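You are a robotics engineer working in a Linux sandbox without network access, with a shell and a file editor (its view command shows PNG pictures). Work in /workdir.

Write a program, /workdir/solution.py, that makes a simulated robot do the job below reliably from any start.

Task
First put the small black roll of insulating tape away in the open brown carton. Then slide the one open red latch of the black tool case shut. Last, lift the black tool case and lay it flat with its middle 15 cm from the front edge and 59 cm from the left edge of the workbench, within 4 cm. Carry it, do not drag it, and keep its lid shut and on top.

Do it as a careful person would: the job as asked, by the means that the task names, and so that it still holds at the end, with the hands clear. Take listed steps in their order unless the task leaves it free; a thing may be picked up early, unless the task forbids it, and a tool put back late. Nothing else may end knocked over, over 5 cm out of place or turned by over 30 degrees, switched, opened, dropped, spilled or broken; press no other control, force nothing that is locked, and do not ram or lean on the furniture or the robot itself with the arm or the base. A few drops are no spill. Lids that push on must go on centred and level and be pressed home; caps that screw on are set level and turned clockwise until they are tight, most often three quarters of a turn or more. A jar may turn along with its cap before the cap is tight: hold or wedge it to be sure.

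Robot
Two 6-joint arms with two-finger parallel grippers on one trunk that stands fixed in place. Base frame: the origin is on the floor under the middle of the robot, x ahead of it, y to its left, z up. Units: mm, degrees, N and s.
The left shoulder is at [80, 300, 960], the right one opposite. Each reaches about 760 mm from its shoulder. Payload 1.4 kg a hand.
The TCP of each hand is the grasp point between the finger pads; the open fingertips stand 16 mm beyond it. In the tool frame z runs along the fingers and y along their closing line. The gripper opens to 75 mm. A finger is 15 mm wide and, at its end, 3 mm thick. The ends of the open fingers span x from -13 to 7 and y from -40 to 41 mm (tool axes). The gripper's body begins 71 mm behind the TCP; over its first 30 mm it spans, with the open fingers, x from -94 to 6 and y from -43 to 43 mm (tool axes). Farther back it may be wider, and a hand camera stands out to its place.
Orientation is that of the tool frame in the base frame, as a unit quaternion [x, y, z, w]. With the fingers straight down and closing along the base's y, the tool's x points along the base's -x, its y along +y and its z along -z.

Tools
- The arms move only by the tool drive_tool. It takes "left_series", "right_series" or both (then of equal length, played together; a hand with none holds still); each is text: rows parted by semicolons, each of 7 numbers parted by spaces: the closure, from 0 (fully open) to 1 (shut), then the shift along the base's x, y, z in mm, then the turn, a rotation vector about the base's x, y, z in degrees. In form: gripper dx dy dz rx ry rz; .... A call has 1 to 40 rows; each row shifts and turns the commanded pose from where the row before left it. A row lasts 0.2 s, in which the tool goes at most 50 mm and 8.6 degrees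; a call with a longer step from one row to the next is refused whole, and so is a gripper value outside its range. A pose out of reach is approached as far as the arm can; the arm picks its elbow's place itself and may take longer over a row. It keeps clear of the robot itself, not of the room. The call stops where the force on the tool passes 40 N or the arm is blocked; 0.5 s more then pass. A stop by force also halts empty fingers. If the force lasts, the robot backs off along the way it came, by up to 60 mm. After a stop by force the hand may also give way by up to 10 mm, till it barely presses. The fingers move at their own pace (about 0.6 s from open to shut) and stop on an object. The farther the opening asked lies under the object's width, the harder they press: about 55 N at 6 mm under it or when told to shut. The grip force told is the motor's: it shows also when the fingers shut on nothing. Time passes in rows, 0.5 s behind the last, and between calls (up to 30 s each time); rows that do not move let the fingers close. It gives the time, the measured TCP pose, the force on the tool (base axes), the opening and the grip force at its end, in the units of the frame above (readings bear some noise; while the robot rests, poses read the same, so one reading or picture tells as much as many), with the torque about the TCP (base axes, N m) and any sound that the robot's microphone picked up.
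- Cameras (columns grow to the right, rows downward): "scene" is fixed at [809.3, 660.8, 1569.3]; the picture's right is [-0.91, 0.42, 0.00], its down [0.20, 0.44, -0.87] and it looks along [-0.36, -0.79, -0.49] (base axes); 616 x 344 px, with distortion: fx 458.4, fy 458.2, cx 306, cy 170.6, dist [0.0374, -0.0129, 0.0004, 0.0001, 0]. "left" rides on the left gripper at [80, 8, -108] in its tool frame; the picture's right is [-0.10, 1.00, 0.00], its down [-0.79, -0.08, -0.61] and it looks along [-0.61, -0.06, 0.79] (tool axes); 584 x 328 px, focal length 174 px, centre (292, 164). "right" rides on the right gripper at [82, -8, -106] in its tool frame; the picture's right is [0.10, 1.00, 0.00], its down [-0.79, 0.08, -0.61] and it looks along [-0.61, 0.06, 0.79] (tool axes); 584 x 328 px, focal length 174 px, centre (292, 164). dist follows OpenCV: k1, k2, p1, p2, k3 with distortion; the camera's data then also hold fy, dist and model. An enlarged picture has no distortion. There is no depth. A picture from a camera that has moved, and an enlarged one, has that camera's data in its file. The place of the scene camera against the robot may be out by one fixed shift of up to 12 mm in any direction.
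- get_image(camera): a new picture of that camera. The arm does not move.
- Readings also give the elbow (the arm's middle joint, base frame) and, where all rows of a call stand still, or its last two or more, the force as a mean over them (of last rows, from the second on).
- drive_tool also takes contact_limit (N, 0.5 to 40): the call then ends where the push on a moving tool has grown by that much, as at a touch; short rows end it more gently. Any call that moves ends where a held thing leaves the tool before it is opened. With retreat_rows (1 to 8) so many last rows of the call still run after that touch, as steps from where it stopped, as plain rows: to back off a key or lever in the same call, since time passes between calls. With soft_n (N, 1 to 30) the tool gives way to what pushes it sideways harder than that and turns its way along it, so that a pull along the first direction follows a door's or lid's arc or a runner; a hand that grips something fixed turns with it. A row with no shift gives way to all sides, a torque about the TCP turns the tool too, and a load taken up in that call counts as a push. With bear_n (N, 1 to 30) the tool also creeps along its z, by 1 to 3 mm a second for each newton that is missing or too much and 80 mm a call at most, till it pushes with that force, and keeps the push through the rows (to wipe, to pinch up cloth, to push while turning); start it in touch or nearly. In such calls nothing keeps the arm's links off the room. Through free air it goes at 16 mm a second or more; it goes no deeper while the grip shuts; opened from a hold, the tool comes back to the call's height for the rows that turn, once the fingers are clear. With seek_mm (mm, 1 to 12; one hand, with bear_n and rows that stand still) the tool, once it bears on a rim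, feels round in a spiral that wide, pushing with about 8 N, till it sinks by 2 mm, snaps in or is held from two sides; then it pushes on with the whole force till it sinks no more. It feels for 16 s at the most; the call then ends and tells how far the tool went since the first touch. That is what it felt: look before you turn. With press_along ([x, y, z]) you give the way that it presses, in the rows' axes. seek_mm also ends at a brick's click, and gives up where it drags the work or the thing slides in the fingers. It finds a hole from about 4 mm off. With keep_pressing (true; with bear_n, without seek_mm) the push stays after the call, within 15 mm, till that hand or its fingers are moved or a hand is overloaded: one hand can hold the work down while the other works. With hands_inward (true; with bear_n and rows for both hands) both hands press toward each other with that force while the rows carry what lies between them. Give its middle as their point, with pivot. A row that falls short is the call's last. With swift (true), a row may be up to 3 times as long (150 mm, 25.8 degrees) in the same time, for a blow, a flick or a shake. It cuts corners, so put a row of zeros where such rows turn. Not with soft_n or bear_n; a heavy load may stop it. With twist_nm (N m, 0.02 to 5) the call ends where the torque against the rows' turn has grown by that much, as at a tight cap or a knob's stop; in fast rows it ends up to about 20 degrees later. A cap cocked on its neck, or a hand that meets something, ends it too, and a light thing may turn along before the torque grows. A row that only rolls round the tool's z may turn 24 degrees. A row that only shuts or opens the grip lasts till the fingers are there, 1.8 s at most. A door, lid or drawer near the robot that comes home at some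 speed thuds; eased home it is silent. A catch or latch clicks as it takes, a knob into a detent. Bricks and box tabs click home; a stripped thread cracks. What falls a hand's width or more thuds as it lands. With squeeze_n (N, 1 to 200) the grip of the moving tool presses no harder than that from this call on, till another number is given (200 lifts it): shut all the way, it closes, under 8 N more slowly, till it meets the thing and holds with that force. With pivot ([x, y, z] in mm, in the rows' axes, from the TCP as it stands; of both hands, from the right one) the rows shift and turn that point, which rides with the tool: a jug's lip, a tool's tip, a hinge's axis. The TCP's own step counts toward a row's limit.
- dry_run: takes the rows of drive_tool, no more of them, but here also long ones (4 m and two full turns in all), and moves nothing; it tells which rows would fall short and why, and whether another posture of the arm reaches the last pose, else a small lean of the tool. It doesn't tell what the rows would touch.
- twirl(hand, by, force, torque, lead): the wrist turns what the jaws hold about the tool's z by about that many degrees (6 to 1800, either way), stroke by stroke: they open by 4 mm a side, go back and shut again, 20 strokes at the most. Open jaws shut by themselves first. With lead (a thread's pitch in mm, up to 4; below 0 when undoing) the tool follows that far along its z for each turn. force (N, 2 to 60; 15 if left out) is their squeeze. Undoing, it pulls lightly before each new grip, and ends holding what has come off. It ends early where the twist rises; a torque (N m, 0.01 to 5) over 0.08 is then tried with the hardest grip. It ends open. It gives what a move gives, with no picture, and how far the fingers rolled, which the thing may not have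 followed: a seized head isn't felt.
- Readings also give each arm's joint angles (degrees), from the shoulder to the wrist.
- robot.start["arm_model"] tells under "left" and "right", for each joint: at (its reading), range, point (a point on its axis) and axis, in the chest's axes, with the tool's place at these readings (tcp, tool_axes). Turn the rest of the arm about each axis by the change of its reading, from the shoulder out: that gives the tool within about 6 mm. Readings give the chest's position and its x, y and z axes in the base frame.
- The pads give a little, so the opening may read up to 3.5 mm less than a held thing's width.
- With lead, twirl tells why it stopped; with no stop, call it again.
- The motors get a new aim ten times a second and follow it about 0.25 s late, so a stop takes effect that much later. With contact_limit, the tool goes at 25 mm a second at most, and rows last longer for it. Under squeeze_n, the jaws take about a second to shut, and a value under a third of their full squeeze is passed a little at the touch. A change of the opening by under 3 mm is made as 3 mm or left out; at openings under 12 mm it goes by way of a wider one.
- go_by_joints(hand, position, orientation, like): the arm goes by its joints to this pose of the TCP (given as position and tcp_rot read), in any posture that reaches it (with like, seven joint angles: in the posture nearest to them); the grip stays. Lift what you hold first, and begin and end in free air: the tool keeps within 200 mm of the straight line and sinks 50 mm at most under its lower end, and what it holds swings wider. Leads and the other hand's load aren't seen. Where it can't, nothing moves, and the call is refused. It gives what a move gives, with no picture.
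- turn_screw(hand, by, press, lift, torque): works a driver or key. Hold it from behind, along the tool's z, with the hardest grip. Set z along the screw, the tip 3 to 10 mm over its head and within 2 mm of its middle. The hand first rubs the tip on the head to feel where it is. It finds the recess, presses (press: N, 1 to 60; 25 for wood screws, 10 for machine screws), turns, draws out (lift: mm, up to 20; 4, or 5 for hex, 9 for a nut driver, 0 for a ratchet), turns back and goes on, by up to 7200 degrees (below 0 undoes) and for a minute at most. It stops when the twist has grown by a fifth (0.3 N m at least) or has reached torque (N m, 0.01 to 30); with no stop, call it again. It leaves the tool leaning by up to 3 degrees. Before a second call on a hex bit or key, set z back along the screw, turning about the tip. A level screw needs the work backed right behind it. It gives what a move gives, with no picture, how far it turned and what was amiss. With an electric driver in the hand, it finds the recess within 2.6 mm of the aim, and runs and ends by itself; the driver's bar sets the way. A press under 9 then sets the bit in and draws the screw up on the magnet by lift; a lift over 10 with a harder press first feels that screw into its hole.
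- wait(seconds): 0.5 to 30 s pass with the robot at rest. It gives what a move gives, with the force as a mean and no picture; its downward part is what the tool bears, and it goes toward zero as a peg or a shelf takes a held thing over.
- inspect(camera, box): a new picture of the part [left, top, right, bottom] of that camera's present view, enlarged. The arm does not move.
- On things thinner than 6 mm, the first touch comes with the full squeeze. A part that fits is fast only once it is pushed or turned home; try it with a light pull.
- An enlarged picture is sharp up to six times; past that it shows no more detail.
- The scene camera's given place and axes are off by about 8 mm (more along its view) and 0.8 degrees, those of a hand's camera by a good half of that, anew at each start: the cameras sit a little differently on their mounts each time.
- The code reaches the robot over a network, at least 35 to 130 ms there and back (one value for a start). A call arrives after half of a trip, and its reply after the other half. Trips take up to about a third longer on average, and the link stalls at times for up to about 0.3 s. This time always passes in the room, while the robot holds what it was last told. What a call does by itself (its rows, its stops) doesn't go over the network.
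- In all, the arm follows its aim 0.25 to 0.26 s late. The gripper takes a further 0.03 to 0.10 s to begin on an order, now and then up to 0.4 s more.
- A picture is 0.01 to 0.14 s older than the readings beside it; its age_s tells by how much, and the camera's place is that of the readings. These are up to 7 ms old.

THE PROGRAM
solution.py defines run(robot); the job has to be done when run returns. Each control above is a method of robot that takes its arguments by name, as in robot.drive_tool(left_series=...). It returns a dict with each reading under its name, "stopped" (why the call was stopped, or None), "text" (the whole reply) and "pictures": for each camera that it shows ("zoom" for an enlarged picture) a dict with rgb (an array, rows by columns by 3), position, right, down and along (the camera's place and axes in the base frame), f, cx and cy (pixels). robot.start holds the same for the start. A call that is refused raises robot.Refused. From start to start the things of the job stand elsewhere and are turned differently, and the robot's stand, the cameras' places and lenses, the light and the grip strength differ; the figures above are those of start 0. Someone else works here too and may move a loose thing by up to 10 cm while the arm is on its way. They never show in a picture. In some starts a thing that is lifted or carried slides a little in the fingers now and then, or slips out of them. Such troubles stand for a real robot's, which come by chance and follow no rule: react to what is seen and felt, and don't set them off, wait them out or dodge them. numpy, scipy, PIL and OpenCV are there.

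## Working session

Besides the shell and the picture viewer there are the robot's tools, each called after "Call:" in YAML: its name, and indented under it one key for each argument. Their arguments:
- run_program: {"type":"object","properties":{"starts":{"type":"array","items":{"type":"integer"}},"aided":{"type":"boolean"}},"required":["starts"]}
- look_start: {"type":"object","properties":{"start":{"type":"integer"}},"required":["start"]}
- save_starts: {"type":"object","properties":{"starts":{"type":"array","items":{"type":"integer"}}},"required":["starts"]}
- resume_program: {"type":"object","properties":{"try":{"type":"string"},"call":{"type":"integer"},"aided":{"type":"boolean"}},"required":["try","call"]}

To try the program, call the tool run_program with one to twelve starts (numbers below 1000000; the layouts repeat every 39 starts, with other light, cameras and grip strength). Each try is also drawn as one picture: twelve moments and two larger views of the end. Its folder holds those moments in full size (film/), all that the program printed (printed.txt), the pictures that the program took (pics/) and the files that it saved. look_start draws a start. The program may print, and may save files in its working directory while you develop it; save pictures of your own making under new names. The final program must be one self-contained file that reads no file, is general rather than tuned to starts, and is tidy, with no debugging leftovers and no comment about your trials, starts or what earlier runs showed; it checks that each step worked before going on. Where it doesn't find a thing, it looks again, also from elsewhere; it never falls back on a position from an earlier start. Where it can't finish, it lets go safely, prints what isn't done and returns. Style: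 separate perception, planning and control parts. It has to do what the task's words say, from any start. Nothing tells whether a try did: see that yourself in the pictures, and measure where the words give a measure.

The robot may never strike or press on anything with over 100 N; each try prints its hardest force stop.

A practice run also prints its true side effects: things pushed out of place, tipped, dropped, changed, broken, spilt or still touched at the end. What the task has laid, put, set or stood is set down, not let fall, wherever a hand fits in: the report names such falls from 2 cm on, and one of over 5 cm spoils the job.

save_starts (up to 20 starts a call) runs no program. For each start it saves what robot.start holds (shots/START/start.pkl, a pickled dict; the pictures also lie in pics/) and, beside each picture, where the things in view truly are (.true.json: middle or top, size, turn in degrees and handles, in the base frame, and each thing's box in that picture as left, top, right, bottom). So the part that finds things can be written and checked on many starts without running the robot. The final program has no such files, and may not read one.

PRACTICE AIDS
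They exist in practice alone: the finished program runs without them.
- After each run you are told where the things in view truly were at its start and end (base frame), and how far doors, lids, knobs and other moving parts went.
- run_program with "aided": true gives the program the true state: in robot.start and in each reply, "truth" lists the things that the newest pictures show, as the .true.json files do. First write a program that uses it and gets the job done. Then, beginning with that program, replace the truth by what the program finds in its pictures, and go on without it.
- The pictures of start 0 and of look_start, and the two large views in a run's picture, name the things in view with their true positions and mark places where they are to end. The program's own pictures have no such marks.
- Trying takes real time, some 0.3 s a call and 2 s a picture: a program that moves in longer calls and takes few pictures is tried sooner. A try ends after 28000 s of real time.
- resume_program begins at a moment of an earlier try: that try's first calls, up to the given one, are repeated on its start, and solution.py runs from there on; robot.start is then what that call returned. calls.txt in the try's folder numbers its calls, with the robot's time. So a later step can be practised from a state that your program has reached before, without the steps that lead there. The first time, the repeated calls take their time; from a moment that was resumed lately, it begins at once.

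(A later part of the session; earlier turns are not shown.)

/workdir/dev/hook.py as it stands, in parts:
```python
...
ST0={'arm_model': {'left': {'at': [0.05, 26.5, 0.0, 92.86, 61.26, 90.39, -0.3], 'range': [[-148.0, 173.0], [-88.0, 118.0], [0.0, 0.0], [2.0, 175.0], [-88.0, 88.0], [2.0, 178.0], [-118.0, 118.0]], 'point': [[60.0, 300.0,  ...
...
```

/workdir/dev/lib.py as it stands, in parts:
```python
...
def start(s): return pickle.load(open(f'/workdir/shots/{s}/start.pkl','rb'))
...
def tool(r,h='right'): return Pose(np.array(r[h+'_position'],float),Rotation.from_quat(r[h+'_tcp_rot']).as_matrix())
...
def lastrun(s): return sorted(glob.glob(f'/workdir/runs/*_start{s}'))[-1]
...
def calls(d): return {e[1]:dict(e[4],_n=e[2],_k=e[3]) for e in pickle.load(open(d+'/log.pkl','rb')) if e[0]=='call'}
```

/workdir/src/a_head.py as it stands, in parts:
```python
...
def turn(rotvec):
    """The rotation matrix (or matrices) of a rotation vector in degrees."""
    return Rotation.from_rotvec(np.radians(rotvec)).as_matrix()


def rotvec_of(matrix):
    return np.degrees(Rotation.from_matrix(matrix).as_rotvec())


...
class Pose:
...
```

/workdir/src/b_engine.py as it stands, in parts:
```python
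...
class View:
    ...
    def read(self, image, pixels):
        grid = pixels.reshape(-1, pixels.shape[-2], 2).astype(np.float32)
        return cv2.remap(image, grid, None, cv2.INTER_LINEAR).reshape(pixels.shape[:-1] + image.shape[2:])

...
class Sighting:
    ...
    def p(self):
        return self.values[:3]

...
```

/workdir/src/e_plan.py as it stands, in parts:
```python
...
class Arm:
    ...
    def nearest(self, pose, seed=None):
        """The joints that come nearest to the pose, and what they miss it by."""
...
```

```bash
cd /workdir && cat > dev/lag.py <<'EOF'
# lag.py START a b : aim - pose for each call (aim integrated from rows)
exec(open('/workdir/dev/lib.py').read())
def lags(d):
    C=calls(d); aim=None; out={}
    for i in sorted(C):
        c=C[i]
        if 'right_position' not in c: continue
        T=tool(c)
        if aim is None: aim=Pose(T.p.copy(),T.R.copy())
        if 'right_series' in c['_k']:
            rows=np.array([r.split() for r in c['_k']['right_series'].split(';')],float)
            for r in rows: aim=Pose(aim.p+r[1:4], turn(r[4:])@aim.R)
            if c['stopped'] or any('out of reach' in k for k in c): aim=T
            out[i]=(c,rows,aim.p-T.p,rotvec_of(aim.R@T.R.T))
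    return out
if __name__=='__main__':
    d=lastrun(sys.argv[1])
    for i,(c,rows,l,r) in lags(d).items():
        if int(sys.argv[2])<=i<=int(sys.argv[3]):
            T=tool(c)
            print(i,'n%d'%len(rows),np.round(rows[:,1:4].sum(0)).astype(int).tolist(),'p',np.round(T.p).astype(int).tolist(),'t%.0f'%np.degrees(np.arccos(-T.R[2,2])),'lag',np.round(l).astype(int).tolist(),np.round(r).astype(int).tolist(),'F',np.round(c['right_ft_force']).astype(int).tolist(),'w%.0f'%c['right_gripper_width'],'OOR' if any('out of reach' in k for k in c) else '')
EOF
python3 dev/lag.py 103 0 240; cat dev/lib.py
```

```text
11 n4 [0, 0, 114] p [309, -300, 995] t0 lag [0, 0, 5] [0, -1, 0] F [-2, 0, -2] w75 
13 n24 [186, -89, 130] p [491, -387, 1129] t38 lag [3, -1, 1] [0, 0, 0] F [-7, 2, -6] w75 
15 n18 [25, 325, 23] p [518, -66, 1156] t42 lag [1, 2, -3] [0, 0, 0] F [-6, -3, -6] w75 
17 n18 [65, -313, -55] p [583, -373, 1103] t46 lag [2, -4, -5] [0, 0, 0] F [-1, 1, -1] w75 
19 n4 [0, 0, 0] p [583, -374, 1103] t46 lag [2, -3, -5] [0, 0, 0] F [-2, 0, -1] w75 
20 n10 [41, -41, -55] p [628, -415, 1038] t52 lag [-1, -3, 5] [0, -1, 0] F [0, 1, 0] w75 
21 n1 [-3, 0, 11] p [626, -415, 1046] t52 lag [-2, -2, 8] [0, -1, 0] F [4, 0, 0] w75 
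23 n3 [15, -5, -16] p [638, -420, 1047] t56 lag [0, -2, -9] [0, 1, 0] F [-6, 2, -1] w75 
24 n2 [3, 0, -17] p [640, -421, 1029] t55 lag [1, -2, -7] [0, 1, 0] F [1, 0, 2] w75 
26 n4 [24, -5, -21] p [664, -425, 1008] t55 lag [1, -2, -8] [1, 1, 0] F [-9, 2, -1] w75 
27 n4 [0, 0, 0] p [665, -426, 1008] t55 lag [0, -2, -8] [1, 1, 0] F [-6, 1, 0] w47 
28 n3 [-12, 2, 29] p [655, -423, 1011] t52 lag [-2, -1, 18] [0, -2, 0] F [4, 0, -2] w47 
29 n2 [-2, 0, 26] p [653, -422, 1042] t55 lag [-2, -3, 13] [0, -1, 0] F [11, -2, 3] w47 
30 n39 [-234, 83, -89] p [417, -342, 964] t47 lag [0, 0, 3] [0, -1, 0] F [0, -1, 0] w47 
31 n1 [2, 3, -10] p [418, -340, 959] t47 lag [0, 1, -2] [0, 0, 0] F [0, 0, 2] w47 
32 n10 [0, 1, -47] p [420, -339, 929] t47 lag [-1, 1, -20] [0, 2, 0] F [-10, 0, 13] w47 
33 n4 [1, 0, 18] p [421, -339, 931] t47 lag [-1, 1, -4] [0, 1, 0] F [-8, -1, -1] w47 
34 n4 [0, 0, 0] p [421, -339, 930] t47 lag [-1, 1, -4] [0, 1, 0] F [-4, 0, 1] w69 
35 n2 [-18, 2, 52] p [401, -337, 973] t45 lag [1, 1, 5] [0, -1, 0] F [-2, -2, -4] w69 
36 n1 [1, 0, 9] p [402, -337, 982] t46 lag [1, 2, 6] [0, -1, 0] F [3, -1, 0] w69 
37 n32 [11, -1, 74] p [414, -336, 1063] t15 lag [0, -1, -1] [0, 0, 0] F [-5, 1, -4] w69 
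39 n4 [0, 0, 0] p [414, -336, 1063] t15 lag [0, -1, -1] [0, 0, 0] F [-3, 1, -2] w30 
40 n14 [-4, -18, -80] p [410, -354, 980] t15 lag [0, -1, 2] [0, -1, 0] F [4, 1, 1] w30 
42 n4 [3, -3, -31] p [413, -356, 949] t19 lag [0, -2, 2] [0, -1, 0] F [4, 0, 1] w30 
44 n3 [7, -2, -24] p [420, -359, 932] t21 lag [0, 0, -5] [0, 0, 0] F [0, 1, 2] w30 
45 n1 [0, 1, -7] p [420, -359, 924] t20 lag [0, 0, -4] [0, 1, 0] F [-1, 0, 1] w30 
46 n4 [0, 0, 0] p [419, -358, 922] t20 lag [1, -1, -2] [0, 0, 0] F [-6, 1, 0] w13 
47 n3 [-5, 0, 34] p [414, -358, 948] t18 lag [1, 0, 7] [0, -1, 0] F [4, 1, -2] w13 
48 n1 [0, 1, 8] p [414, -357, 959] t20 lag [1, -1, 4] [0, -1, 0] F [3, 1, 0] w13 
49 n30 [55, 309, 102] p [470, -50, 1065] t23 lag [0, 2, -1] [0, 0, 0] F [1, 0, 1] w13 
51 n6 [8, 11, -40] p [484, -36, 1026] t23 lag [-5, -2, -1] [-1, 1, 0] F [8, 5, 4] w13 
52 n1 [-5, -4, -1] p [479, -39, 1018] t21 lag [-6, -2, 5] [0, 0, 0] F [10, 6, 4] w13 
53 n1 [0, 0, 7] p [476, -40, 1022] t22 lag [-3, -1, 8] [0, -1, 0] F [-1, -2, -4] w13 
54 n1 [2, 1, 3] p [478, -39, 1028] t22 lag [-3, -1, 5] [0, 0, 0] F [-3, -3, -4] w13 
56 n4 [5, 2, -30] p [483, -36, 1008] t21 lag [-3, -2, -5] [-1, 1, 1] F [6, 4, 4] w13 
57 n2 [0, -1, -11] p [482, -34, 997] t19 lag [-2, -4, -5] [-1, 1, 0] F [-7, -4, -5] w13 
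58 n1 [1, -2, 1] p [486, -34, 997] t20 lag [-5, -7, -5] [-1, 2, 0] F [-7, -4, -2] w13 
59 n1 [-3, -3, 0] p [486, -34, 998] t20 lag [-8, -9, -5] [-2, 2, 0] F [1, 2, -1] w13 
61 n4 [-1, -1, -35] p [494, -31, 964] t17 lag [-17, -13, -6] [-3, 4, -1] F [5, 3, 0] w13 
62 n2 [-8, -4, -1] p [490, -34, 957] t16 lag [-21, -15, 0] [-3, 5, 0] F [2, 2, -2] w13 
63 n3 [21, 15, 0] p [492, -31, 958] t16 lag [-2, -2, -2] [-1, 1, 0] F [-7, -4, -4] w13 
64 n10 [-22, -19, 106] p [468, -52, 1057] t22 lag [0, -1, 6] [1, -1, -1] F [8, 5, 6] w13 
65 n1 [2, 2, 7] p [470, -50, 1064] t23 lag [1, 0, 6] [1, -1, 0] F [6, 3, 3] w13 
67 n29 [-52, -305, -107] p [419, -355, 960] t14 lag [0, 0, 3] [0, -1, 0] F [0, 2, -1] w13 
68 n10 [-1, 0, -45] p [419, -356, 922] t15 lag [-1, 0, -4] [0, 0, 0] F [4, -1, 4] w13 
69 n2 [1, 0, 7] p [419, -356, 923] t15 lag [0, 0, 3] [0, 0, 0] F [-1, -1, -2] w13 
70 n4 [0, 0, 0] p [418, -356, 923] t15 lag [0, 0, 3] [0, 0, 0] F [-1, 0, -1] w34 
71 n2 [-7, 1, 59] p [410, -355, 978] t15 lag [2, 0, 6] [0, -1, 0] F [0, 0, -2] w34 
72 n27 [92, 317, 187] p [505, -41, 1169] t42 lag [-1, 4, 2] [0, 0, 0] F [0, -1, -1] w34 
74 n18 [-92, -298, -113] p [414, -333, 1055] t13 lag [-2, -2, 3] [0, 0, 0] F [8, 0, 6] w34 
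76 n4 [0, 0, 0] p [414, -334, 1054] t13 lag [-2, -1, 4] [0, 0, 0] F [5, 0, 3] w30 
77 n13 [-4, -19, -71] p [408, -354, 984] t15 lag [0, 0, 3] [0, -1, 0] F [6, -1, 2] w30 
79 n4 [4, -1, -35] p [412, -355, 949] t19 lag [0, -1, 3] [0, -1, 0] F [2, 1, 0] w30 
81 n3 [7, -2, -25] p [420, -356, 932] t20 lag [-1, -1, -4] [0, 0, 0] F [1, 1, 3] w30 
82 n1 [-1, 0, -7] p [419, -357, 924] t19 lag [-1, 0, -3] [0, 1, 0] F [-2, 0, 0] w30 
83 n4 [0, 0, 0] p [419, -357, 922] t19 lag [-1, 0, -1] [0, 0, 0] F [-1, 0, 0] w13 
84 n3 [-5, 0, 34] p [412, -355, 948] t18 lag [2, -2, 7] [0, -1, 0] F [2, 0, -3] w13 
85 n1 [2, -1, 8] p [414, -356, 957] t19 lag [2, -2, 6] [0, -1, 0] F [2, 1, -1] w13 
86 n30 [53, 310, 106] p [470, -50, 1071] t25 lag [-1, 1, -2] [0, 0, 0] F [-9, -5, -7] w13 
87 n1 [-2, 3, -8] p [467, -46, 1050] t22 lag [-1, 2, 10] [1, -1, 0] F [0, -1, -3] w13 
88 n1 [0, 0, 12] p [467, -46, 1065] t24 lag [-1, 1, 8] [1, -1, 0] F [-4, -3, -5] w13 
90 n5 [11, 6, -39] p [476, -39, 1036] t21 lag [1, 1, -3] [-1, 0, 0] F [-3, -3, -3] w13 
91 n2 [2, 0, -11] p [480, -37, 1028] t21 lag [-1, -1, -5] [-1, 1, 0] F [4, 2, 3] w13 
92 n1 [-2, -2, -2] p [481, -37, 1023] t21 lag [-5, -3, -2] [-1, 1, 0] F [-10, -7, -6] w13 
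93 n1 [-3, -2, 3] p [479, -39, 1017] t19 lag [-6, -3, 7] [-1, 0, 0] F [-2, -2, -4] w13 
95 n3 [4, 3, -20] p [491, -32, 1011] t22 lag [-13, -7, -7] [-3, 3, 0] F [-8, -6, -8] w13 
96 n2 [-7, -4, -14] p [490, -32, 994] t20 lag [-19, -11, -4] [-3, 4, 0] F [6, 3, 1] w13 
97 n1 [-6, -4, 3] p [485, -34, 992] t19 lag [-21, -13, 2] [-3, 4, 0] F [-3, -3, -4] w13 
98 n1 [-1, -2, 6] p [484, -36, 995] t19 lag [-21, -13, 4] [-3, 5, 0] F [2, 1, -1] w13 
100 n4 [2, 1, -31] p [488, -33, 977] t19 lag [-24, -15, -9] [-4, 6, 0] F [2, 2, -1] w13 
101 n4 [24, 16, 9] p [488, -33, 971] t18 lag [0, 0, 6] [0, 0, 0] F [-2, -2, -2] w13 
102 n8 [-21, -13, 94] p [465, -44, 1064] t24 lag [2, -1, 7] [1, -1, -1] F [2, 0, -1] w13 
104 n29 [-46, -311, -107] p [421, -354, 961] t13 lag [0, -2, 3] [0, -1, 0] F [6, 0, 1] w13 
105 n10 [-2, -1, -46] p [418, -355, 922] t14 lag [0, -2, -4] [0, -1, 0] F [6, -1, 6] w13 
106 n2 [0, 0, 7] p [418, -355, 923] t14 lag [0, -2, 3] [0, -1, 0] F [1, 0, 0] w13 
107 n4 [0, 0, 0] p [418, -355, 923] t14 lag [0, -2, 2] [0, -1, 0] F [4, 0, 1] w35 
108 n2 [-6, 0, 59] p [412, -355, 978] t14 lag [0, -2, 7] [0, -1, 0] F [-2, 2, -3] w35 
109 n27 [91, 316, 189] p [506, -41, 1162] t40 lag [-3, 0, 12] [1, -1, 0] F [7, 3, 5] w35 
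111 n20 [-93, -298, -106] p [419, -336, 1065] t15 lag [-9, -3, 2] [0, 1, 0] F [7, 1, 4] w35 
112 n1 [-5, -3, -9] p [408, -340, 1056] t13 lag [-4, -2, 3] [0, 0, 0] F [6, 0, 4] w35 
114 n4 [0, 0, 0] p [406, -339, 1055] t12 lag [-1, -2, 3] [-1, -1, 0] F [5, 0, 3] w30 
115 n11 [7, -13, -71] p [412, -352, 985] t13 lag [0, -2, 2] [0, -1, 0] F [5, 0, 2] w30 
117 n4 [3, -2, -36] p [414, -354, 949] t16 lag [-1, -2, 2] [0, -1, 0] F [8, -1, 2] w30 
119 n3 [5, 0, -25] p [419, -355, 932] t18 lag [0, -1, -6] [0, 0, 0] F [4, -1, 2] w30 
120 n1 [0, 1, -8] p [419, -354, 922] t17 lag [0, -1, -4] [0, 0, 0] F [4, -1, 2] w30 
121 n1 [0, 0, 2] p [418, -355, 922] t17 lag [1, 0, -1] [0, 0, 0] F [-2, 0, 0] w30 
122 n1 [1, 1, 2] p [419, -353, 922] t17 lag [1, -1, 1] [0, 0, 0] F [0, 0, 0] w30 
123 n4 [0, 0, 0] p [418, -353, 922] t17 lag [2, -1, 1] [0, 0, 0] F [0, 0, 0] w13 
124 n3 [-4, 0, 34] p [414, -354, 951] t16 lag [2, 0, 6] [0, -1, 0] F [0, 0, -2] w13 
125 n29 [55, 306, 113] p [472, -50, 1072] t24 lag [-1, 2, -2] [0, 0, 0] F [-7, -4, -6] w13 
126 n1 [-3, 3, -9] p [469, -47, 1053] t23 lag [-2, 2, 8] [1, -1, 0] F [-6, -4, -6] w13 
127 n1 [0, -1, 10] p [468, -47, 1063] t24 lag [-2, 1, 8] [1, -1, 0] F [5, 2, 1] w13 
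129 n5 [8, 5, -39] p [476, -40, 1035] t21 lag [-1, 0, -2] [-1, 0, 0] F [8, 4, 4] w13 
130 n2 [0, -1, -11] p [477, -40, 1025] t20 lag [-3, -2, -3] [-1, 1, 0] F [3, 1, 2] w13 
131 n1 [-1, -2, -1] p [479, -40, 1025] t20 lag [-6, -3, -4] [-1, 2, 0] F [-5, -4, -3] w13 
132 n1 [-3, -1, -1] p [480, -40, 1026] t20 lag [-9, -5, -6] [-2, 2, 0] F [-2, -3, -4] w13 
134 n3 [4, 4, -26] p [483, -36, 1000] t18 lag [-9, -4, -6] [-2, 2, 0] F [-2, -2, 0] w13 
136 n4 [3, 4, -36] p [496, -25, 967] t18 lag [-18, -12, -8] [-4, 5, 0] F [-12, -8, -6] w13 
137 n2 [-9, -8, -3] p [490, -29, 955] t17 lag [-22, -16, 0] [-4, 5, 0] F [-5, -4, -4] w13 
138 n4 [22, 16, 0] p [493, -28, 952] t17 lag [-3, -1, 3] [0, 0, 0] F [-7, -4, -3] w13 
139 n9 [-25, -19, 111] p [463, -47, 1059] t23 lag [3, -1, 7] [1, -1, -1] F [6, 5, 4] w13 
141 n26 [-44, -309, -102] p [421, -355, 959] t11 lag [1, -2, 5] [0, -1, 0] F [3, 1, 1] w13 
142 n9 [-2, -1, -44] p [420, -356, 923] t13 lag [-1, -1, -3] [0, 0, 0] F [6, -1, 3] w13 
143 n2 [1, 0, 8] p [419, -356, 924] t12 lag [2, -2, 3] [0, 0, 0] F [-2, 0, -3] w13 
144 n4 [0, 0, 0] p [419, -356, 925] t12 lag [2, -2, 2] [0, 0, 0] F [-2, 1, -1] w35 
145 n2 [-5, 0, 59] p [416, -355, 980] t12 lag [-1, -2, 6] [0, -1, 0] F [-2, 0, -4] w35 
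146 n28 [92, 319, 186] p [520, -35, 1169] t43 lag [-12, -3, 4] [0, 2, 0] F [2, 1, -2] w35 
147 n1 [-11, -1, -3] p [500, -39, 1165] t40 lag [-3, 0, 6] [0, 0, 0] F [8, 2, 4] w35 
148 n1 [9, 3, 2] p [507, -35, 1166] t42 lag [-2, 0, 6] [1, -1, 0] F [8, 3, 6] w35 
150 n19 [-94, -304, -110] p [411, -337, 1060] t13 lag [1, -2, 3] [0, -1, 0] F [8, 0, 5] w35 
152 n4 [0, 0, 0] p [411, -337, 1059] t13 lag [1, -2, 3] [0, -1, 0] F [0, 1, -1] w30 
153 n10 [5, -16, -75] p [416, -352, 987] t11 lag [0, -3, 1] [0, -1, 0] F [4, 0, 3] w30 
155 n4 [0, -2, -38] p [416, -356, 946] t14 lag [0, -1, 3] [0, -1, 0] F [5, 0, 2] w30 
157 n3 [4, 1, -23] p [420, -355, 926] t15 lag [0, -1, -1] [0, 0, 0] F [5, -1, 0] w30 
158 n1 [0, 0, -3] p [419, -354, 922] t15 lag [1, -1, 0] [0, 0, 0] F [-3, 1, -2] w30 
159 n4 [0, 0, 0] p [419, -354, 922] t15 lag [1, -1, 0] [0, 0, 0] F [1, 0, 1] w13 
160 n3 [-4, 0, 34] p [414, -353, 952] t14 lag [2, -2, 5] [0, -1, 0] F [5, 0, 0] w13 
161 n28 [60, 309, 112] p [476, -47, 1073] t25 lag [0, 1, -4] [0, 0, 0] F [6, 3, 4] w13 
162 n1 [-2, 3, -10] p [474, -44, 1052] t23 lag [0, 1, 7] [1, -1, 0] F [12, 6, 6] w13 
163 n1 [0, 0, 11] p [473, -44, 1062] t24 lag [1, 1, 8] [1, -1, 0] F [3, 1, 0] w13 
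165 n5 [11, 11, -36] p [488, -31, 1038] t23 lag [-3, -2, -4] [-1, 1, 0] F [-8, -6, -5] w13 
166 n2 [-4, -3, -12] p [488, -31, 1028] t22 lag [-7, -5, -6] [-2, 2, 0] F [-10, -7, -7] w12 
167 n1 [-4, -3, -2] p [490, -31, 1028] t22 lag [-13, -8, -8] [-3, 4, 0] F [-6, -6, -5] w12 
168 n1 [-6, -3, -2] p [495, -28, 1027] t23 lag [-24, -14, -9] [-4, 6, 0] F [-7, -6, -8] w12 
169 n4 [24, 14, 9] p [497, -27, 1029] t23 lag [-1, 0, -2] [0, 1, 0] F [-10, -7, -6] w12 
170 n3 [-24, -17, 33] p [471, -42, 1060] t23 lag [1, -2, -1] [0, 0, -1] F [7, 4, 6] w12 
172 n25 [-51, -313, -104] p [419, -355, 954] t9 lag [1, -3, 2] [0, -1, 0] F [2, 0, 0] w12 
173 n8 [0, -1, -39] p [420, -357, 923] t10 lag [1, -1, -6] [0, 0, 0] F [5, -1, 7] w12 
174 n2 [0, -1, 8] p [420, -357, 924] t10 lag [1, -2, 2] [0, 0, 0] F [-1, 2, 0] w12 
175 n4 [0, 0, 0] p [420, -357, 924] t10 lag [1, -2, 1] [0, 0, 0] F [-1, 1, -1] w34 
176 n2 [-4, 0, 60] p [414, -358, 979] t9 lag [2, -1, 5] [0, -1, 0] F [0, 0, -3] w34 
177 n23 [93, 320, 182] p [508, -42, 1167] t42 lag [1, 3, 0] [0, 0, 0] F [1, 0, 1] w34 
179 n18 [-95, -297, -111] p [416, -335, 1053] t14 lag [-1, -1, 3] [0, 0, 0] F [-2, 0, -2] w34 
181 n4 [0, 0, 0] p [416, -335, 1053] t13 lag [-1, -1, 3] [0, 0, 0] F [4, 0, 3] w29 
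182 n10 [-1, -19, -69] p [413, -352, 985] t12 lag [1, -2, 2] [0, -1, 0] F [4, 0, 2] w29 
184 n4 [2, -3, -36] p [416, -355, 948] t15 lag [0, -2, 2] [0, -1, 0] F [2, 1, 1] w29 
186 n3 [4, 0, -25] p [421, -356, 928] t17 lag [0, -1, -3] [0, 0, 0] F [2, 0, 2] w29 
187 n1 [-1, 0, -5] p [420, -356, 925] t16 lag [0, -1, -4] [0, 0, 0] F [-1, 0, 3] w29 
188 n1 [0, 0, -2] p [420, -356, 922] t16 lag [0, -1, -2] [0, 0, 0] F [-1, 0, 1] w29 
189 n1 [0, 0, 2] p [419, -355, 922] t16 lag [1, -2, -1] [0, 0, 0] F [4, 0, 2] w29 
190 n4 [0, 0, 0] p [419, -355, 922] t16 lag [1, -1, -1] [0, 0, 0] F [0, 0, 0] w13 
191 n3 [-4, 0, 34] p [414, -354, 948] t15 lag [3, -2, 7] [0, -1, 0] F [-1, 0, -3] w13 
192 n29 [61, 309, 113] p [477, -49, 1073] t24 lag [1, 1, -4] [0, 0, 0] F [4, 2, 4] w13 
193 n1 [-2, 3, -11] p [476, -47, 1049] t22 lag [0, 2, 9] [1, -1, 0] F [4, 2, 1] w13 
194 n1 [-1, 1, 13] p [475, -46, 1064] t24 lag [0, 2, 7] [1, -1, 0] F [-6, -4, -6] w13 
196 n6 [10, 9, -39] p [489, -33, 1034] t22 lag [-4, -2, -3] [-1, 1, 0] F [3, 1, 1] w13 
197 n2 [-4, -4, -9] p [497, -29, 1031] t23 lag [-15, -9, -8] [-3, 4, 0] F [5, 2, 1] w13 
198 n2 [-11, -7, -5] p [491, -33, 1019] t21 lag [-20, -12, -2] [-3, 4, 0] F [-1, -2, -4] w13 
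199 n1 [-5, -4, 6] p [483, -38, 1023] t20 lag [-18, -11, 0] [-3, 4, 0] F [-9, -6, -9] w13 
201 n3 [5, 5, -25] p [491, -32, 1009] t20 lag [-20, -11, -10] [-4, 6, 0] F [-3, -2, -2] w13 
202 n2 [-2, 0, -11] p [491, -32, 1009] t20 lag [0, 0, 0] [0, 0, 0] F [-3, -2, -3] w13 OOR
203 n2 [-2, 0, -10] p [490, -31, 994] t18 lag [-2, -1, 5] [0, 0, 0] F [-12, -8, -8] w13 
204 n1 [-2, -1, 5] p [491, -31, 994] t19 lag [0, 0, 0] [0, 0, 0] F [1, 0, -1] w13 OOR
206 n4 [2, -1, -26] p [489, -34, 968] t18 lag [3, 2, 1] [0, 0, 1] F [-7, -5, -5] w13 
207 n1 [3, 2, 1] p [493, -32, 968] t18 lag [0, 0, 0] [0, 0, 0] F [5, 2, 0] w13 OOR
208 n4 [0, 0, 0] p [489, -34, 961] t17 lag [4, 1, 7] [1, -1, 0] F [-2, -2, -4] w23 
209 n10 [-14, -12, 103] p [455, -55, 1057] t19 lag [23, 11, 13] [3, -6, -2] F [9, 4, 5] w23 
210 n2 [20, 9, 7] p [470, -49, 1071] t23 lag [28, 14, 6] [3, -7, -2] F [-5, -4, -4] w23 
211 n1 [5, 3, -7] p [476, -46, 1063] t24 lag [27, 14, 7] [2, -7, -2] F [7, 2, 5] w23 
212 n10 [32, 15, 102] p [507, -28, 1164] t42 lag [28, 12, 8] [3, -6, -3] F [-8, -4, -7] w23 
214 n18 [-21, -345, -32] p [491, -373, 1130] t38 lag [23, 12, 10] [6, -3, 3] F [10, -1, 8] w23 
218 n4 [0, 0, 0] p [490, -373, 1130] t37 lag [24, 13, 10] [6, -4, 3] F [6, -1, 4] w0 
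219 n36 [37, 133, -137] p [525, -244, 998] t65 lag [27, 16, 6] [5, 1, 6] F [-3, -2, 0] w0 
221 n3 [-4, 4, -29] p [522, -240, 973] t64 lag [26, 17, 2] [5, 1, 6] F [2, 1, 2] w0 
222 n4 [-26, -17, -2] p [496, -256, 962] t65 lag [26, 15, 11] [5, 0, 6] F [6, 1, 0] w0 
223 n4 [29, 12, 36] p [523, -242, 999] t66 lag [28, 14, 9] [5, 1, 6] F [-2, 0, -3] w0 
224 n36 [-37, -130, 135] p [486, -372, 1138] t38 lag [27, 13, 6] [7, -3, 2] F [-8, 3, -9] w0 
227 n4 [0, 0, 0] p [486, -372, 1139] t38 lag [27, 14, 5] [7, -3, 3] F [-5, 2, -4] w0 
228 n36 [41, 131, -145] p [528, -242, 997] t64 lag [26, 15, 1] [4, 1, 6] F [0, -1, 2] w0 
230 n3 [-6, 3, -28] p [522, -240, 968] t63 lag [26, 15, 2] [5, 1, 5] F [0, -1, 2] w0 
232 n2 [9, -4, -4] p [526, -242, 957] t62 lag [31, 13, 9] [5, 0, 5] F [0, 0, 1] w0 
233 n4 [-31, -13, -9] p [499, -257, 946] t63 lag [26, 15, 11] [5, 0, 5] F [4, 0, 0] w0 
234 n6 [29, 14, 52] p [527, -241, 993] t64 lag [28, 13, 15] [5, 0, 6] F [1, 0, -3] w0 
235 n38 [-42, -131, 143] p [486, -374, 1145] t39 lag [27, 14, 6] [7, -2, 3] F [-10, 2, -9] w0 
236 n1 [-1, 1, -10] p [485, -372, 1135] t38 lag [27, 14, 6] [7, -3, 3] F [4, 0, 5] w0 
239 n4 [0, 0, 0] p [485, -373, 1134] t38 lag [27, 15, 7] [7, -3, 3] F [2, -1, 3] w0 
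240 n36 [42, 133, -140] p [528, -240, 999] t64 lag [26, 15, 2] [4, 1, 6] F [-2, -1, -1] w0 
import glob,json,pickle,time,sys
for f in sorted(glob.glob('/workdir/src/[a-z]_*.py')): exec(compile(open(f).read(),f,'exec'))
np.set_printoptions(suppress=True,precision=1,linewidth=200)
def load(f):
    c=json.load(open(f[:-4]+'.json')); c['rgb']=cv2.imread(f)[...,::-1].copy(); return c
def truth(s):
    T={}
    for c in ('left','right','scene'):
        T.update({t['name']:t for t in json.load(open(f'/workdir/shots/{s%39}/pics/000_{c}.true.json'))['things']})
    return T
def start(s): return pickle.load(open(f'/workdir/shots/{s}/start.pkl','rb'))
def draw(view,shape,s,k=2,im=None,gain=1.3,txt=''):
    if im is None: im=cv2.resize(np.clip(view.rgb[...,::-1]*gain,0,255).astype(np.uint8),None,fx=k,fy=k,interpolation=cv2.INTER_CUBIC)
    f=Fit(view,shape,s,np.ones(7)); pl=view.placed(s.values[None])
    for m in f.marks:
        px,n=f.seen(m,pl)
        for (u,v),nn in zip(px[0],n[0]):
            if abs(u)>3000 or abs(v)>3000: continue
            c=(int(round((u+.5)*k-.5)),int(round((v+.5)*k-.5)))
            cv2.circle(im,c,1,[(255,0,255),(0,255,255),(0,255,0)][m.cue.order],-1)
            if m.cue.order==1: cv2.line(im,c,(int(c[0]+4*nn.real),int(c[1]+4*nn.imag)),(0,200,255),1)
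    cv2.putText(im,txt,(5,18),0,0.55,(0,255,255),1)
    return im
def sheet(ims,cols,out='/workdir/pics/a.png'):
    h=max(i.shape[0] for i in ims); w=max(i.shape[1] for i in ims)
    ims=[cv2.copyMakeBorder(i,0,h-i.shape[0],0,w-i.shape[1],0) for i in ims]
    while len(ims)%cols: ims.append(ims[0]*0)
    cv2.imwrite(out,np.vstack([np.hstack(ims[i:i+cols]) for i in range(0,len(ims),cols)]))
def tool(r,h='right'): return Pose(np.array(r[h+'_position'],float),Rotation.from_quat(r[h+'_tcp_rot']).as_matrix())
def calib(pic,T,w):
    v=View(pic); v.camera=T.inverse()@v.camera; v.pivot=v.camera.p; sh=fingers_shape(w)
    f=best_fits(v,sh,[sighting((0,0,0))],(4,4,4,0,.3,.3,.3),tries=1500,blur_mm=3,keep=3)[0]
    (p,),(Rm,)=v.placed(f.values[None]); return Pose(p,Rm).inverse(),f
def hview(pic,T,w,fix):
    v=View(pic,T.p); v.camera=T@fix@T.inverse()@v.camera; v.hide([T.apply(s) for s in gripper_solids(w)]); return v
def handpics(d,h='right'):
    L=pickle.load(open(d+'/log.pkl','rb')); out=[]; r=None
    for i,x in enumerate(L):
        if h+'_position' in x: r=x
        for k,p in x.get('pictures',{}).items():
            if np.linalg.norm(np.array(p['position'])-r[h+'_position'])<150: out.append((i,k,p,tool(r,h),r[h+'_gripper_width']))
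    return out
def lastrun(s): return sorted(glob.glob(f'/workdir/runs/*_start{s}'))[-1]
def fits(d):
    out=[]
    for e in pickle.load(open(d+'/log.pkl','rb')):
        if e[0]!='fit': continue
        _,call,name,v,g,spread,val,m,t=e
        V=View(dict(rgb=v['rgb'],position=v['camera'][0],right=v['camera'][1][:,0],down=v['camera'][1][:,1],along=v['camera'][1][:,2],f=v['focal'][0],fy=v['focal'][1],cx=v['centre'][0],cy=v['centre'][1],dist=v['radial']),v['pivot'])
        V.clear=v['clear'].astype(np.float32)
        kind=[k for k in [*globals().values(),LATCHES[1]] if isinstance(k,Kind) and k.name==name][0]
        out.append(dict(call=call,kind=kind,view=V,guesses=[Sighting(x) for x in g],spread=spread,found=Sighting(val,m),truth=t))
    return out
def calls(d): return {e[1]:dict(e[4],_n=e[2],_k=e[3]) for e in pickle.load(open(d+'/log.pkl','rb')) if e[0]=='call'}
```

```bash
cd /workdir && cat > /tmp/q.py <<'EOF'
__name__='x'
exec(open('/workdir/dev/lag.py').read())
d=lastrun('103'); L=lags(d); C=calls(d)
arm=Arm(start(25),'right') if False else None
import pickle
exec([l for l in open('/workdir/dev/hook.py') if l.startswith('ST0=')][0])
st={**ST0,**C[11]}
arm=Arm(st,'right')
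for i in list(range(49,66))+list(range(161,171))+list(range(192,213)):
    if i not in L: continue
    c,rows,l,r=L[i]; T=tool(c); q=np.delete(c['right_joint angles'],2)
    aim=Pose(T.p+l,turn(r)@T.R)
    qa,e=arm.nearest(aim,q)[:2]
    print(i,np.round(q,1),'aimq-q',np.round(qa-q,1),e if np.isscalar(e) else np.round(e,1))
print(C[202]['text']); print(C[204]['text']); print(C[207]['text'])
EOF
python3 /tmp/q.py; sed -n 1,140p src/e_plan.py
```

```text
49 [28.9 32.2 46.2 79.4 97.7 88.6] aimq-q [ 0.1  0.4 -0.6  0.4 -0.1  0. ] 0.013934528648519767
51 [ 31.3  41.7  37.8  81.7 102.8  82.7] aimq-q [ 0.3 -0.3  0.6  0.9  0.6 -0.1] 0.07974958911032169
52 [ 31.6  41.5  39.6  82.1 103.6  82.7] aimq-q [ 0.2 -1.2  0.7  0.7  0.3 -0.3] 0.0007511471136323417
53 [ 31.6  40.6  40.2  82.2 103.6  82.5] aimq-q [ 0.1 -1.3  0.4  0.2  0.1 -0.2] 0.0009654749557644305
54 [ 31.6  40.5  39.4  82.1 103.6  82.7] aimq-q [ 0.1 -0.9  0.4  0.2  0.  -0.3] 0.00047217609142713793
56 [ 31.3  43.4  38.5  81.5 102.6  80.7] aimq-q [-0.1  0.3  0.6  0.4 -0.3 -0.6] 0.08014235820345722
57 [ 31.3  44.5  38.9  81.3 101.9  79.9] aimq-q [-0.3  0.6 -0.2  1.1 -0.  -0.2] 0.0929851592928527
58 [ 31.1  45.   38.   81.1 102.   79.9] aimq-q [-0.3  0.3  0.2  1.9  0.2  0.2] 0.00045684440035692007
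59 [ 31.1  45.   37.9  81.3 102.2  80.4] aimq-q [-0.3 -0.2  0.9  2.2  0.2  0.1] 0.0010728842143843639
61 [ 30.8  49.4  37.4  81.1 101.8  86.2] aimq-q [-0.4 -0.3  1.4  2.9 -0.   0.2] 6.4835223097171655
62 [ 30.7  49.5  38.7  81.3 101.8  86.7] aimq-q [-0.2 -0.7  0.7  2.7 -0.   0.2] 16.984839790279107
63 [ 30.9  49.5  38.6  80.7 101.8  86.8] aimq-q [-0.1 -0.   0.3  0.5  0.1 -0. ] 0.022809824578575458
64 [28.8 33.  46.  80.4 97.8 87.9] aimq-q [-0.1 -0.9  0.4 -0.3 -0.1  0.6] 0.03294273842027341
65 [28.8 31.9 46.8 79.2 97.6 88.7] aimq-q [-0.1 -0.6 -0.2 -0.2  0.   0.4] 0.04679120030768031
161 [28.5 33.6 42.4 80.1 96.9 86.7] aimq-q [ 0.1  0.1  0.8 -0.3  0.1  0.5] 0.032688046541363466
162 [28.7 33.6 46.9 77.8 96.2 87.2] aimq-q [-0.  -0.9  0.2 -0.4 -0.2  0.4] 0.050402180373424664
163 [28.6 32.6 46.6 77.9 95.9 87.2] aimq-q [-0.  -0.7 -0.2 -0.5 -0.3  0.3] 0.08931714963757259
165 [29.8 41.8 35.8 81.  97.8 81.5] aimq-q [ 0.2  0.6 -0.7  1.6  0.5 -0.1] 0.0005104380650543952
166 [30.1 42.7 36.1 81.1 98.5 81.3] aimq-q [ 0.1  1.3 -1.9  2.9  0.7 -0.1] 3.953047304334645
167 [30.1 43.1 35.5 81.2 98.8 81.3] aimq-q [ 0.1  1.5 -2.3  2.8  0.5 -0. ] 14.949566191707461
168 [30.2 44.3 33.9 80.9 99.  81.2] aimq-q [ 0.   0.5 -1.   3.1  0.2 -0. ] 24.72728275354968
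169 [30.1 44.  34.  80.4 99.  81.1] aimq-q [ 0.1  0.3 -0.2  0.6  0.   0.1] 0.01754094433124461
170 [28.9 33.5 45.3 79.  95.7 86.9] aimq-q [-0.3 -0.7  1.3 -0.7  0.   0.3] 0.029886876015756614
192 [27.8 33.5 42.7 80.1 95.5 87.6] aimq-q [ 0.   0.5 -0.   0.   0.1  0.3] 0.0002707711654544533
193 [27.9 33.8 47.3 77.7 95.  87.7] aimq-q [ 0.1 -1.   0.1 -0.7 -0.2  0.3] 0.0967259602559728
194 [28.  32.1 47.2 77.1 94.8 88. ] aimq-q [ 0.1 -0.6 -0.1 -0.5 -0.2  0.1] 0.05484786915259724
196 [29.4 42.2 35.9 81.  97.1 80.6] aimq-q [ 0.2  0.7 -1.1  1.8  0.6 -0.1] 0.0009595691475451442
197 [29.7 44.  33.6 80.7 98.3 80.5] aimq-q [ 0.1  0.4 -0.2  3.3  0.5 -0.1] 6.5876776793819225
198 [29.7 44.1 35.4 81.4 98.2 80.4] aimq-q [-0.  -0.1 -0.9  2.6  0.4  0.1] 20.76559432447559
199 [29.6 42.1 37.7 81.9 98.2 80.5] aimq-q [-0.   1.6 -4.5  2.1  0.3  0. ] 32.78928831445625
201 [29.9 45.1 35.7 81.2 98.7 79. ] aimq-q [ 0.2  4.3 -7.6  2.8  0.6 -0.4] 42.89068252381258
202 [29.9 45.1 35.8 81.2 98.6 79. ] aimq-q [-0.   0.   0.   0.   0.1 -0. ] 0.000817394159602576
203 [30.  46.7 36.1 81.  98.8 78.1] aimq-q [-0.   0.4 -1.8  1.8 -0.1  0.3] 0.0029775142791576906
204 [30.1 46.7 35.9 81.1 98.8 78.1] aimq-q [-0.  -0.1  0.3 -0.2  0.1  0.1] 0.003719116576039513
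206 [ 31.   49.3  36.6  80.9 102.   74.8] aimq-q [-0.2  2.2 -4.3  2.  -0.6 -0.9] 0.000556224831507567
207 [ 30.9  50.1  35.3  80.7 102.   74.2] aimq-q [ 0.  -0.2  0.5 -0.2 -0.   0. ] 0.0056909095320840175
208 [ 31.   50.2  36.4  80.9 102.   74. ] aimq-q [-0.1 -0.3 -0.6 -0.4 -0.   0.2] 0.0003995520080930866
209 [27.8 32.8 45.8 83.3 93.8 86.4] aimq-q [ 0.3 -0.6  0.2 -6.4  1.4  2.2] 0.007255315980303283
210 [27.7 32.3 45.  79.6 94.2 87.7] aimq-q [ 0.7 -0.5  2.6 -9.1  2.3  2.4] 0.006551883793511944
211 [27.9 32.5 46.9 77.3 94.9 88.3] aimq-q [ 0.8 -0.6  2.4 -9.2  2.3  2. ] 0.0070643900217466785
212 [25.1 34.1 29.9 74.  85.5 89.7] aimq-q [  0.6  -1.3   5.9 -11.6   2.6   3.1] 0.0007479507325434138
clock: 459.9
left_position: [395.0, 303.6, 887.0]
left_tcp_rot: [-0.001, 1.0, 0.004, 0.008]
left_ft_force: [0.6, 0.8, 0.1]
left_wrist_torque: [0.0, 0.0, 0.03]
left_gripper_width: 75.0
left_grasp_force: 0.1
left_joint angles: [-0.3, 25.3, 0.0, 94.7, 59.0, 90.5, -0.3]
left_elbow: [193.0, 300.9, 1199.0]
right_position: [490.6, -32.3, 1008.6]
right_tcp_rot: [0.42, 0.891, 0.082, 0.151]
right_ft_force: [-3.2, -2.5, -3.4]
right_wrist_torque: [0.41, -0.62, -0.04]
right_gripper_width: 13.1
right_grasp_force: 21.9
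right_joint angles: [29.9, 45.1, 0.0, 35.8, 81.2, 98.6, 79.0]
right_elbow: [239.9, -197.1, 1146.1]
right hand out of reach, approached as far as the arm can: row 1 (row 1: joint 4 at its end (1 is at the shoulder); short by 4.0 mm and 2.0 degrees)
right joints allow a turn about the tool's z of: [30.0, 0.0]
chest position: [0.1, 0.1, 960.1]
chest axes: [[1.0, 0.0, 0.0], [0.0, 1.0, 0.0], [0.0, 0.0, 1.0]]
clock: 462.0
left_position: [395.0, 303.6, 887.0]
left_tcp_rot: [0.0, 1.0, 0.004, 0.008]
left_ft_force: [0.0, 0.3, 0.3]
left_wrist_torque: [0.01, -0.03, -0.01]
left_gripper_width: 75.0
left_grasp_force: 0.0
left_joint angles: [-0.3, 25.3, 0.0, 94.7, 59.0, 90.5, -0.3]
left_elbow: [193.0, 300.9, 1199.0]
right_position: [490.7, -30.7, 994.5]
right_tcp_rot: [0.412, 0.897, 0.07, 0.145]
right_ft_force: [1.4, 0.5, -1.0]
right_wrist_torque: [0.41, -0.67, 0.01]
right_gripper_width: 13.1
right_grasp_force: 21.5
right_joint angles: [30.1, 46.7, 0.0, 35.9, 81.1, 98.8, 78.1]
right_elbow: [243.8, -194.2, 1141.1]
right hand out of reach, approached as far as the arm can: row 1 (row 1: joint 4 at its end (1 is at the shoulder); short by 4.0 mm and 1.0 degrees)
right joints allow a turn about the tool's z of: [30.0, 0.0]
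chest position: [0.1, 0.1, 960.1]
chest axes: [[1.0, 0.0, 0.0], [0.0, 1.0, 0.0], [0.0, 0.0, 1.0]]
clock: 465.9
left_position: [395.0, 303.6, 887.0]
left_tcp_rot: [-0.001, 1.0, 0.004, 0.008]
left_ft_force: [-0.5, 1.0, 0.3]
left_wrist_torque: [0.0, -0.01, -0.01]
left_gripper_width: 75.0
left_grasp_force: 0.1
left_joint angles: [-0.3, 25.3, 0.0, 94.7, 59.0, 90.5, -0.3]
left_elbow: [193.0, 300.9, 1199.0]
right_position: [492.9, -32.5, 967.5]
right_tcp_rot: [0.376, 0.913, 0.032, 0.155]
right_ft_force: [4.6, 2.5, -0.4]
right_wrist_torque: [0.44, -0.63, 0.01]
right_gripper_width: 13.1
right_grasp_force: 22.4
right_joint angles: [30.9, 50.1, 0.0, 35.3, 80.7, 102.0, 74.2]
right_elbow: [251.1, -185.9, 1129.1]
right hand out of reach, approached as far as the arm can: row 1 (row 1: joint 4 at its end (1 is at the shoulder); short by 4.0 mm and 1.0 degrees)
right joints allow a turn about the tool's z of: [40.0, 0.0]
chest position: [0.1, 0.1, 960.1]
chest axes: [[1.0, 0.0, 0.0], [0.0, 1.0, 0.0], [0.0, 0.0, 1.0]]
# ======================================================================================================
# Planning: what the arm reaches, and what it would touch
# ======================================================================================================
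BENCH_HEIGHT = 900
JOINT_MARGINS = vec(5, 5, 18, 4, 6, 3)      # kept from the ends of the ranges, shoulder to wrist
JOINT_STIFFNESS = vec(80, 80, 80, 12, 12, 12)       # N m per radian


def pointing(azimuth, tilt, roll=0.0):
    """Fingers leaning forward from straight down toward the azimuth; at roll 0 they close level."""
    return turn(Z * azimuth) @ turn(-Y * tilt) @ np.diag([-1.0, 1, -1]) @ turn(Z * roll)


class Arm:
    def __init__(self, start, side):
        model = start["arm_model"][side]
        chest = Pose(vec(*start["chest position"]), np.array(start["chest axes"], float).T)
        self.used = [i for i, axis in enumerate(model["axis"]) if np.any(axis)]
        self.rest, ranges, points, axes = (np.array(model[key], float)[self.used]
                                           for key in ("at", "range", "point", "axis"))
        self.low, self.high = ranges[:, 0] + JOINT_MARGINS, ranges[:, 1] - JOINT_MARGINS
        self.points, self.axes = chest.apply(points), unit(axes) @ chest.R.T
        tool_axes = Rotation.from_matrix(np.array(model["tool_axes"], float).T).as_matrix()
        self.tool = chest @ Pose(vec(*model["tcp"]), tool_axes)

    def azimuth_to(self, point):
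        return bearing(point - self.points[0])

    def chain(self, joints):
        """The tool's pose, and a point and the axis of each joint."""
        link, points, axes = Pose(np.zeros(3), np.eye(3)), [], []
        for point, axis, R in zip(self.points, self.axes, turn(self.axes * (joints - self.rest)[:, None])):
            points.append(link.apply(point))
            axes.append(link.R @ axis)
            link = link @ Pose(point - R @ point, R)
        return link @ self.tool, np.array(points), np.array(axes)

    def pose(self, joints):
        return self.chain(joints)[0]

    def nearest(self, pose, seed=None):
        """The joints that come nearest to the pose, and what they miss it by."""
        joints = vec(0, 30, 80, 30, 90, 0) if seed is None else seed
        for _ in range(30):
            tool, points, axes = self.chain(joints)
            error = np.append(pose.p - tool.p, 200 * np.radians(rotvec_of(pose.R @ tool.R.T)))
            slopes = np.hstack([np.cross(axes, tool.p - points), 200 * axes])
            step = np.degrees(np.linalg.solve(slopes @ slopes.T + 20 * np.eye(6), slopes @ error))
            before, joints = joints, np.clip(joints + step / max(1, np.abs(step).max() / 30), self.low, self.high)
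            if np.abs(joints - before).max() < 0.02:
                break
        return joints, np.linalg.norm(error)

    def solve(self, pose, seed=None):
        joints, miss = self.nearest(pose, seed)
        return joints if miss < 0.5 else None

    def straining(self, pose, force, at):
        """The aim under which the soft joints stand at the pose and exert the force at a point of the tool frame."""
        joints, _ = self.nearest(pose)
        tool, points, axes = self.chain(joints)
        torques = np.cross(axes, tool.apply(at) - points) @ force / 1000
        return pose @ tool.inverse() @ self.pose(joints + np.degrees(torques / JOINT_STIFFNESS))


def beads(corners, spacing, radius):
    points = np.vstack([marks_along(None, corners, spacing).points, corners])
    return np.column_stack([points, np.full(len(points), radius)])


def hand_spheres(opening):
    """Spheres (x, y, z, radius) that cover the hand, in the tool frame."""
    spheres = [beads([(-44, 0, -100), (-44, 0, -170)], 20, 32), beads([(-15, -8, -122), (80, -8, -122)], 8, 8),
               [(86, -8, -115, 22)]]
    for side in (1, -1):
        outer, _, slanted = finger_corners(side, opening)
        heel = outer[-1, 1]
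        spheres += [beads(outer, 6, 0.5), beads(slanted + Y * side * 2, 6, 1.5),
                    beads([(6, heel, -66), (-40, heel, -66), slanted[-1]], 8, 4),
                    beads([outer[0] - X * 6, (-40, heel, -55)], 8, 2)]
    for x in (0, -28, -58, -87):
        spheres += [beads([(x, -37, z), (x, 37, z)], 8, 7) for z in (-77, -94)]
    return np.vstack(spheres)


def block(pose, low, high):
    """A box that spans from low to high in the frame of the pose."""
    low, high = vec(*low), vec(*high)
    return Pose(pose.apply((low + high) / 2), pose.R), (high - low) / 2


def case_blocks(case):
    blocks = [block(case, (-83, -150, -38), CASE_HALF), block(case, (-141, -60, -12), (-117, 60, 12))]
    for side in (1, -1):
        middle, way, normal = latch_track(side)
        ear = case @ Pose(middle, np.column_stack([way, normal, np.cross(way, normal)]))
        blocks += [block(ear, (-42, -40, -22), (50, -LATCH_PROUD, 22)), block(ear, (-38, -40, -34), (50, -9, 34))]
    return blocks


def carton_blocks(carton):
    blocks = [block(carton, (*-CARTON_HALF, 0), (*CARTON_HALF, 10))]
    for corner, a, b in carton_panels()[:-1]:
        frame = carton @ Pose(corner, np.column_stack([unit(a), unit(b), unit(np.cross(a, b))]))
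        blocks.append(block(frame, (0, 0, -2), (np.linalg.norm(a), np.linalg.norm(b), 2)))
    return blocks


def rough_carton_blocks(carton):
    """The room that the carton may take up, whichever way its flaps stand."""
    return [block(carton, (-80, -80, 0), (80, 80, 2 * CARTON_HEIGHT))]


class Room:
    """Boxes that the arm has to keep off."""

    def __init__(self, arm, blocks):
        self.arm = arm
        self.centres, self.axes = (np.array([getattr(pose, part) for pose, _ in blocks]) for part in "pR")
        self.halves = np.array([half for _, half in blocks])

    def gap(self, spheres):
        beyond = np.abs((spheres[None, :, :3] - self.centres[:, None]) @ self.axes) - self.halves[:, None]
        distance = np.linalg.norm(np.maximum(beyond, 0), axis=2) + np.minimum(beyond.max(axis=2), 0)
        return (distance - spheres[:, 3]).min()

    def hand_gap(self, pose, hand):
        return self.gap(np.column_stack([pose.apply(hand[:, :3]), hand[:, 3]]))

    def arm_gap(self, joints, hand):
        tool, points, axes = self.arm.chain(joints)
        links = [points[4] + 15 * unit(points[4] - points[5]), *np.linspace(points[2], points[3], 7)]
        return min(self.hand_gap(tool, hand), self.gap(np.column_stack([links, np.full(len(links), 42)])))

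    def passable(self, path, hand, margin):
        """Whether the path keeps the margin; near its ends it need keep no more than they do."""
        places = np.array([self.arm.pose(joints).p for joints in path])
        needed = np.full(len(path), float(margin))
        for end in (0, -1):
            away = np.linalg.norm(places - places[end], axis=1)
```

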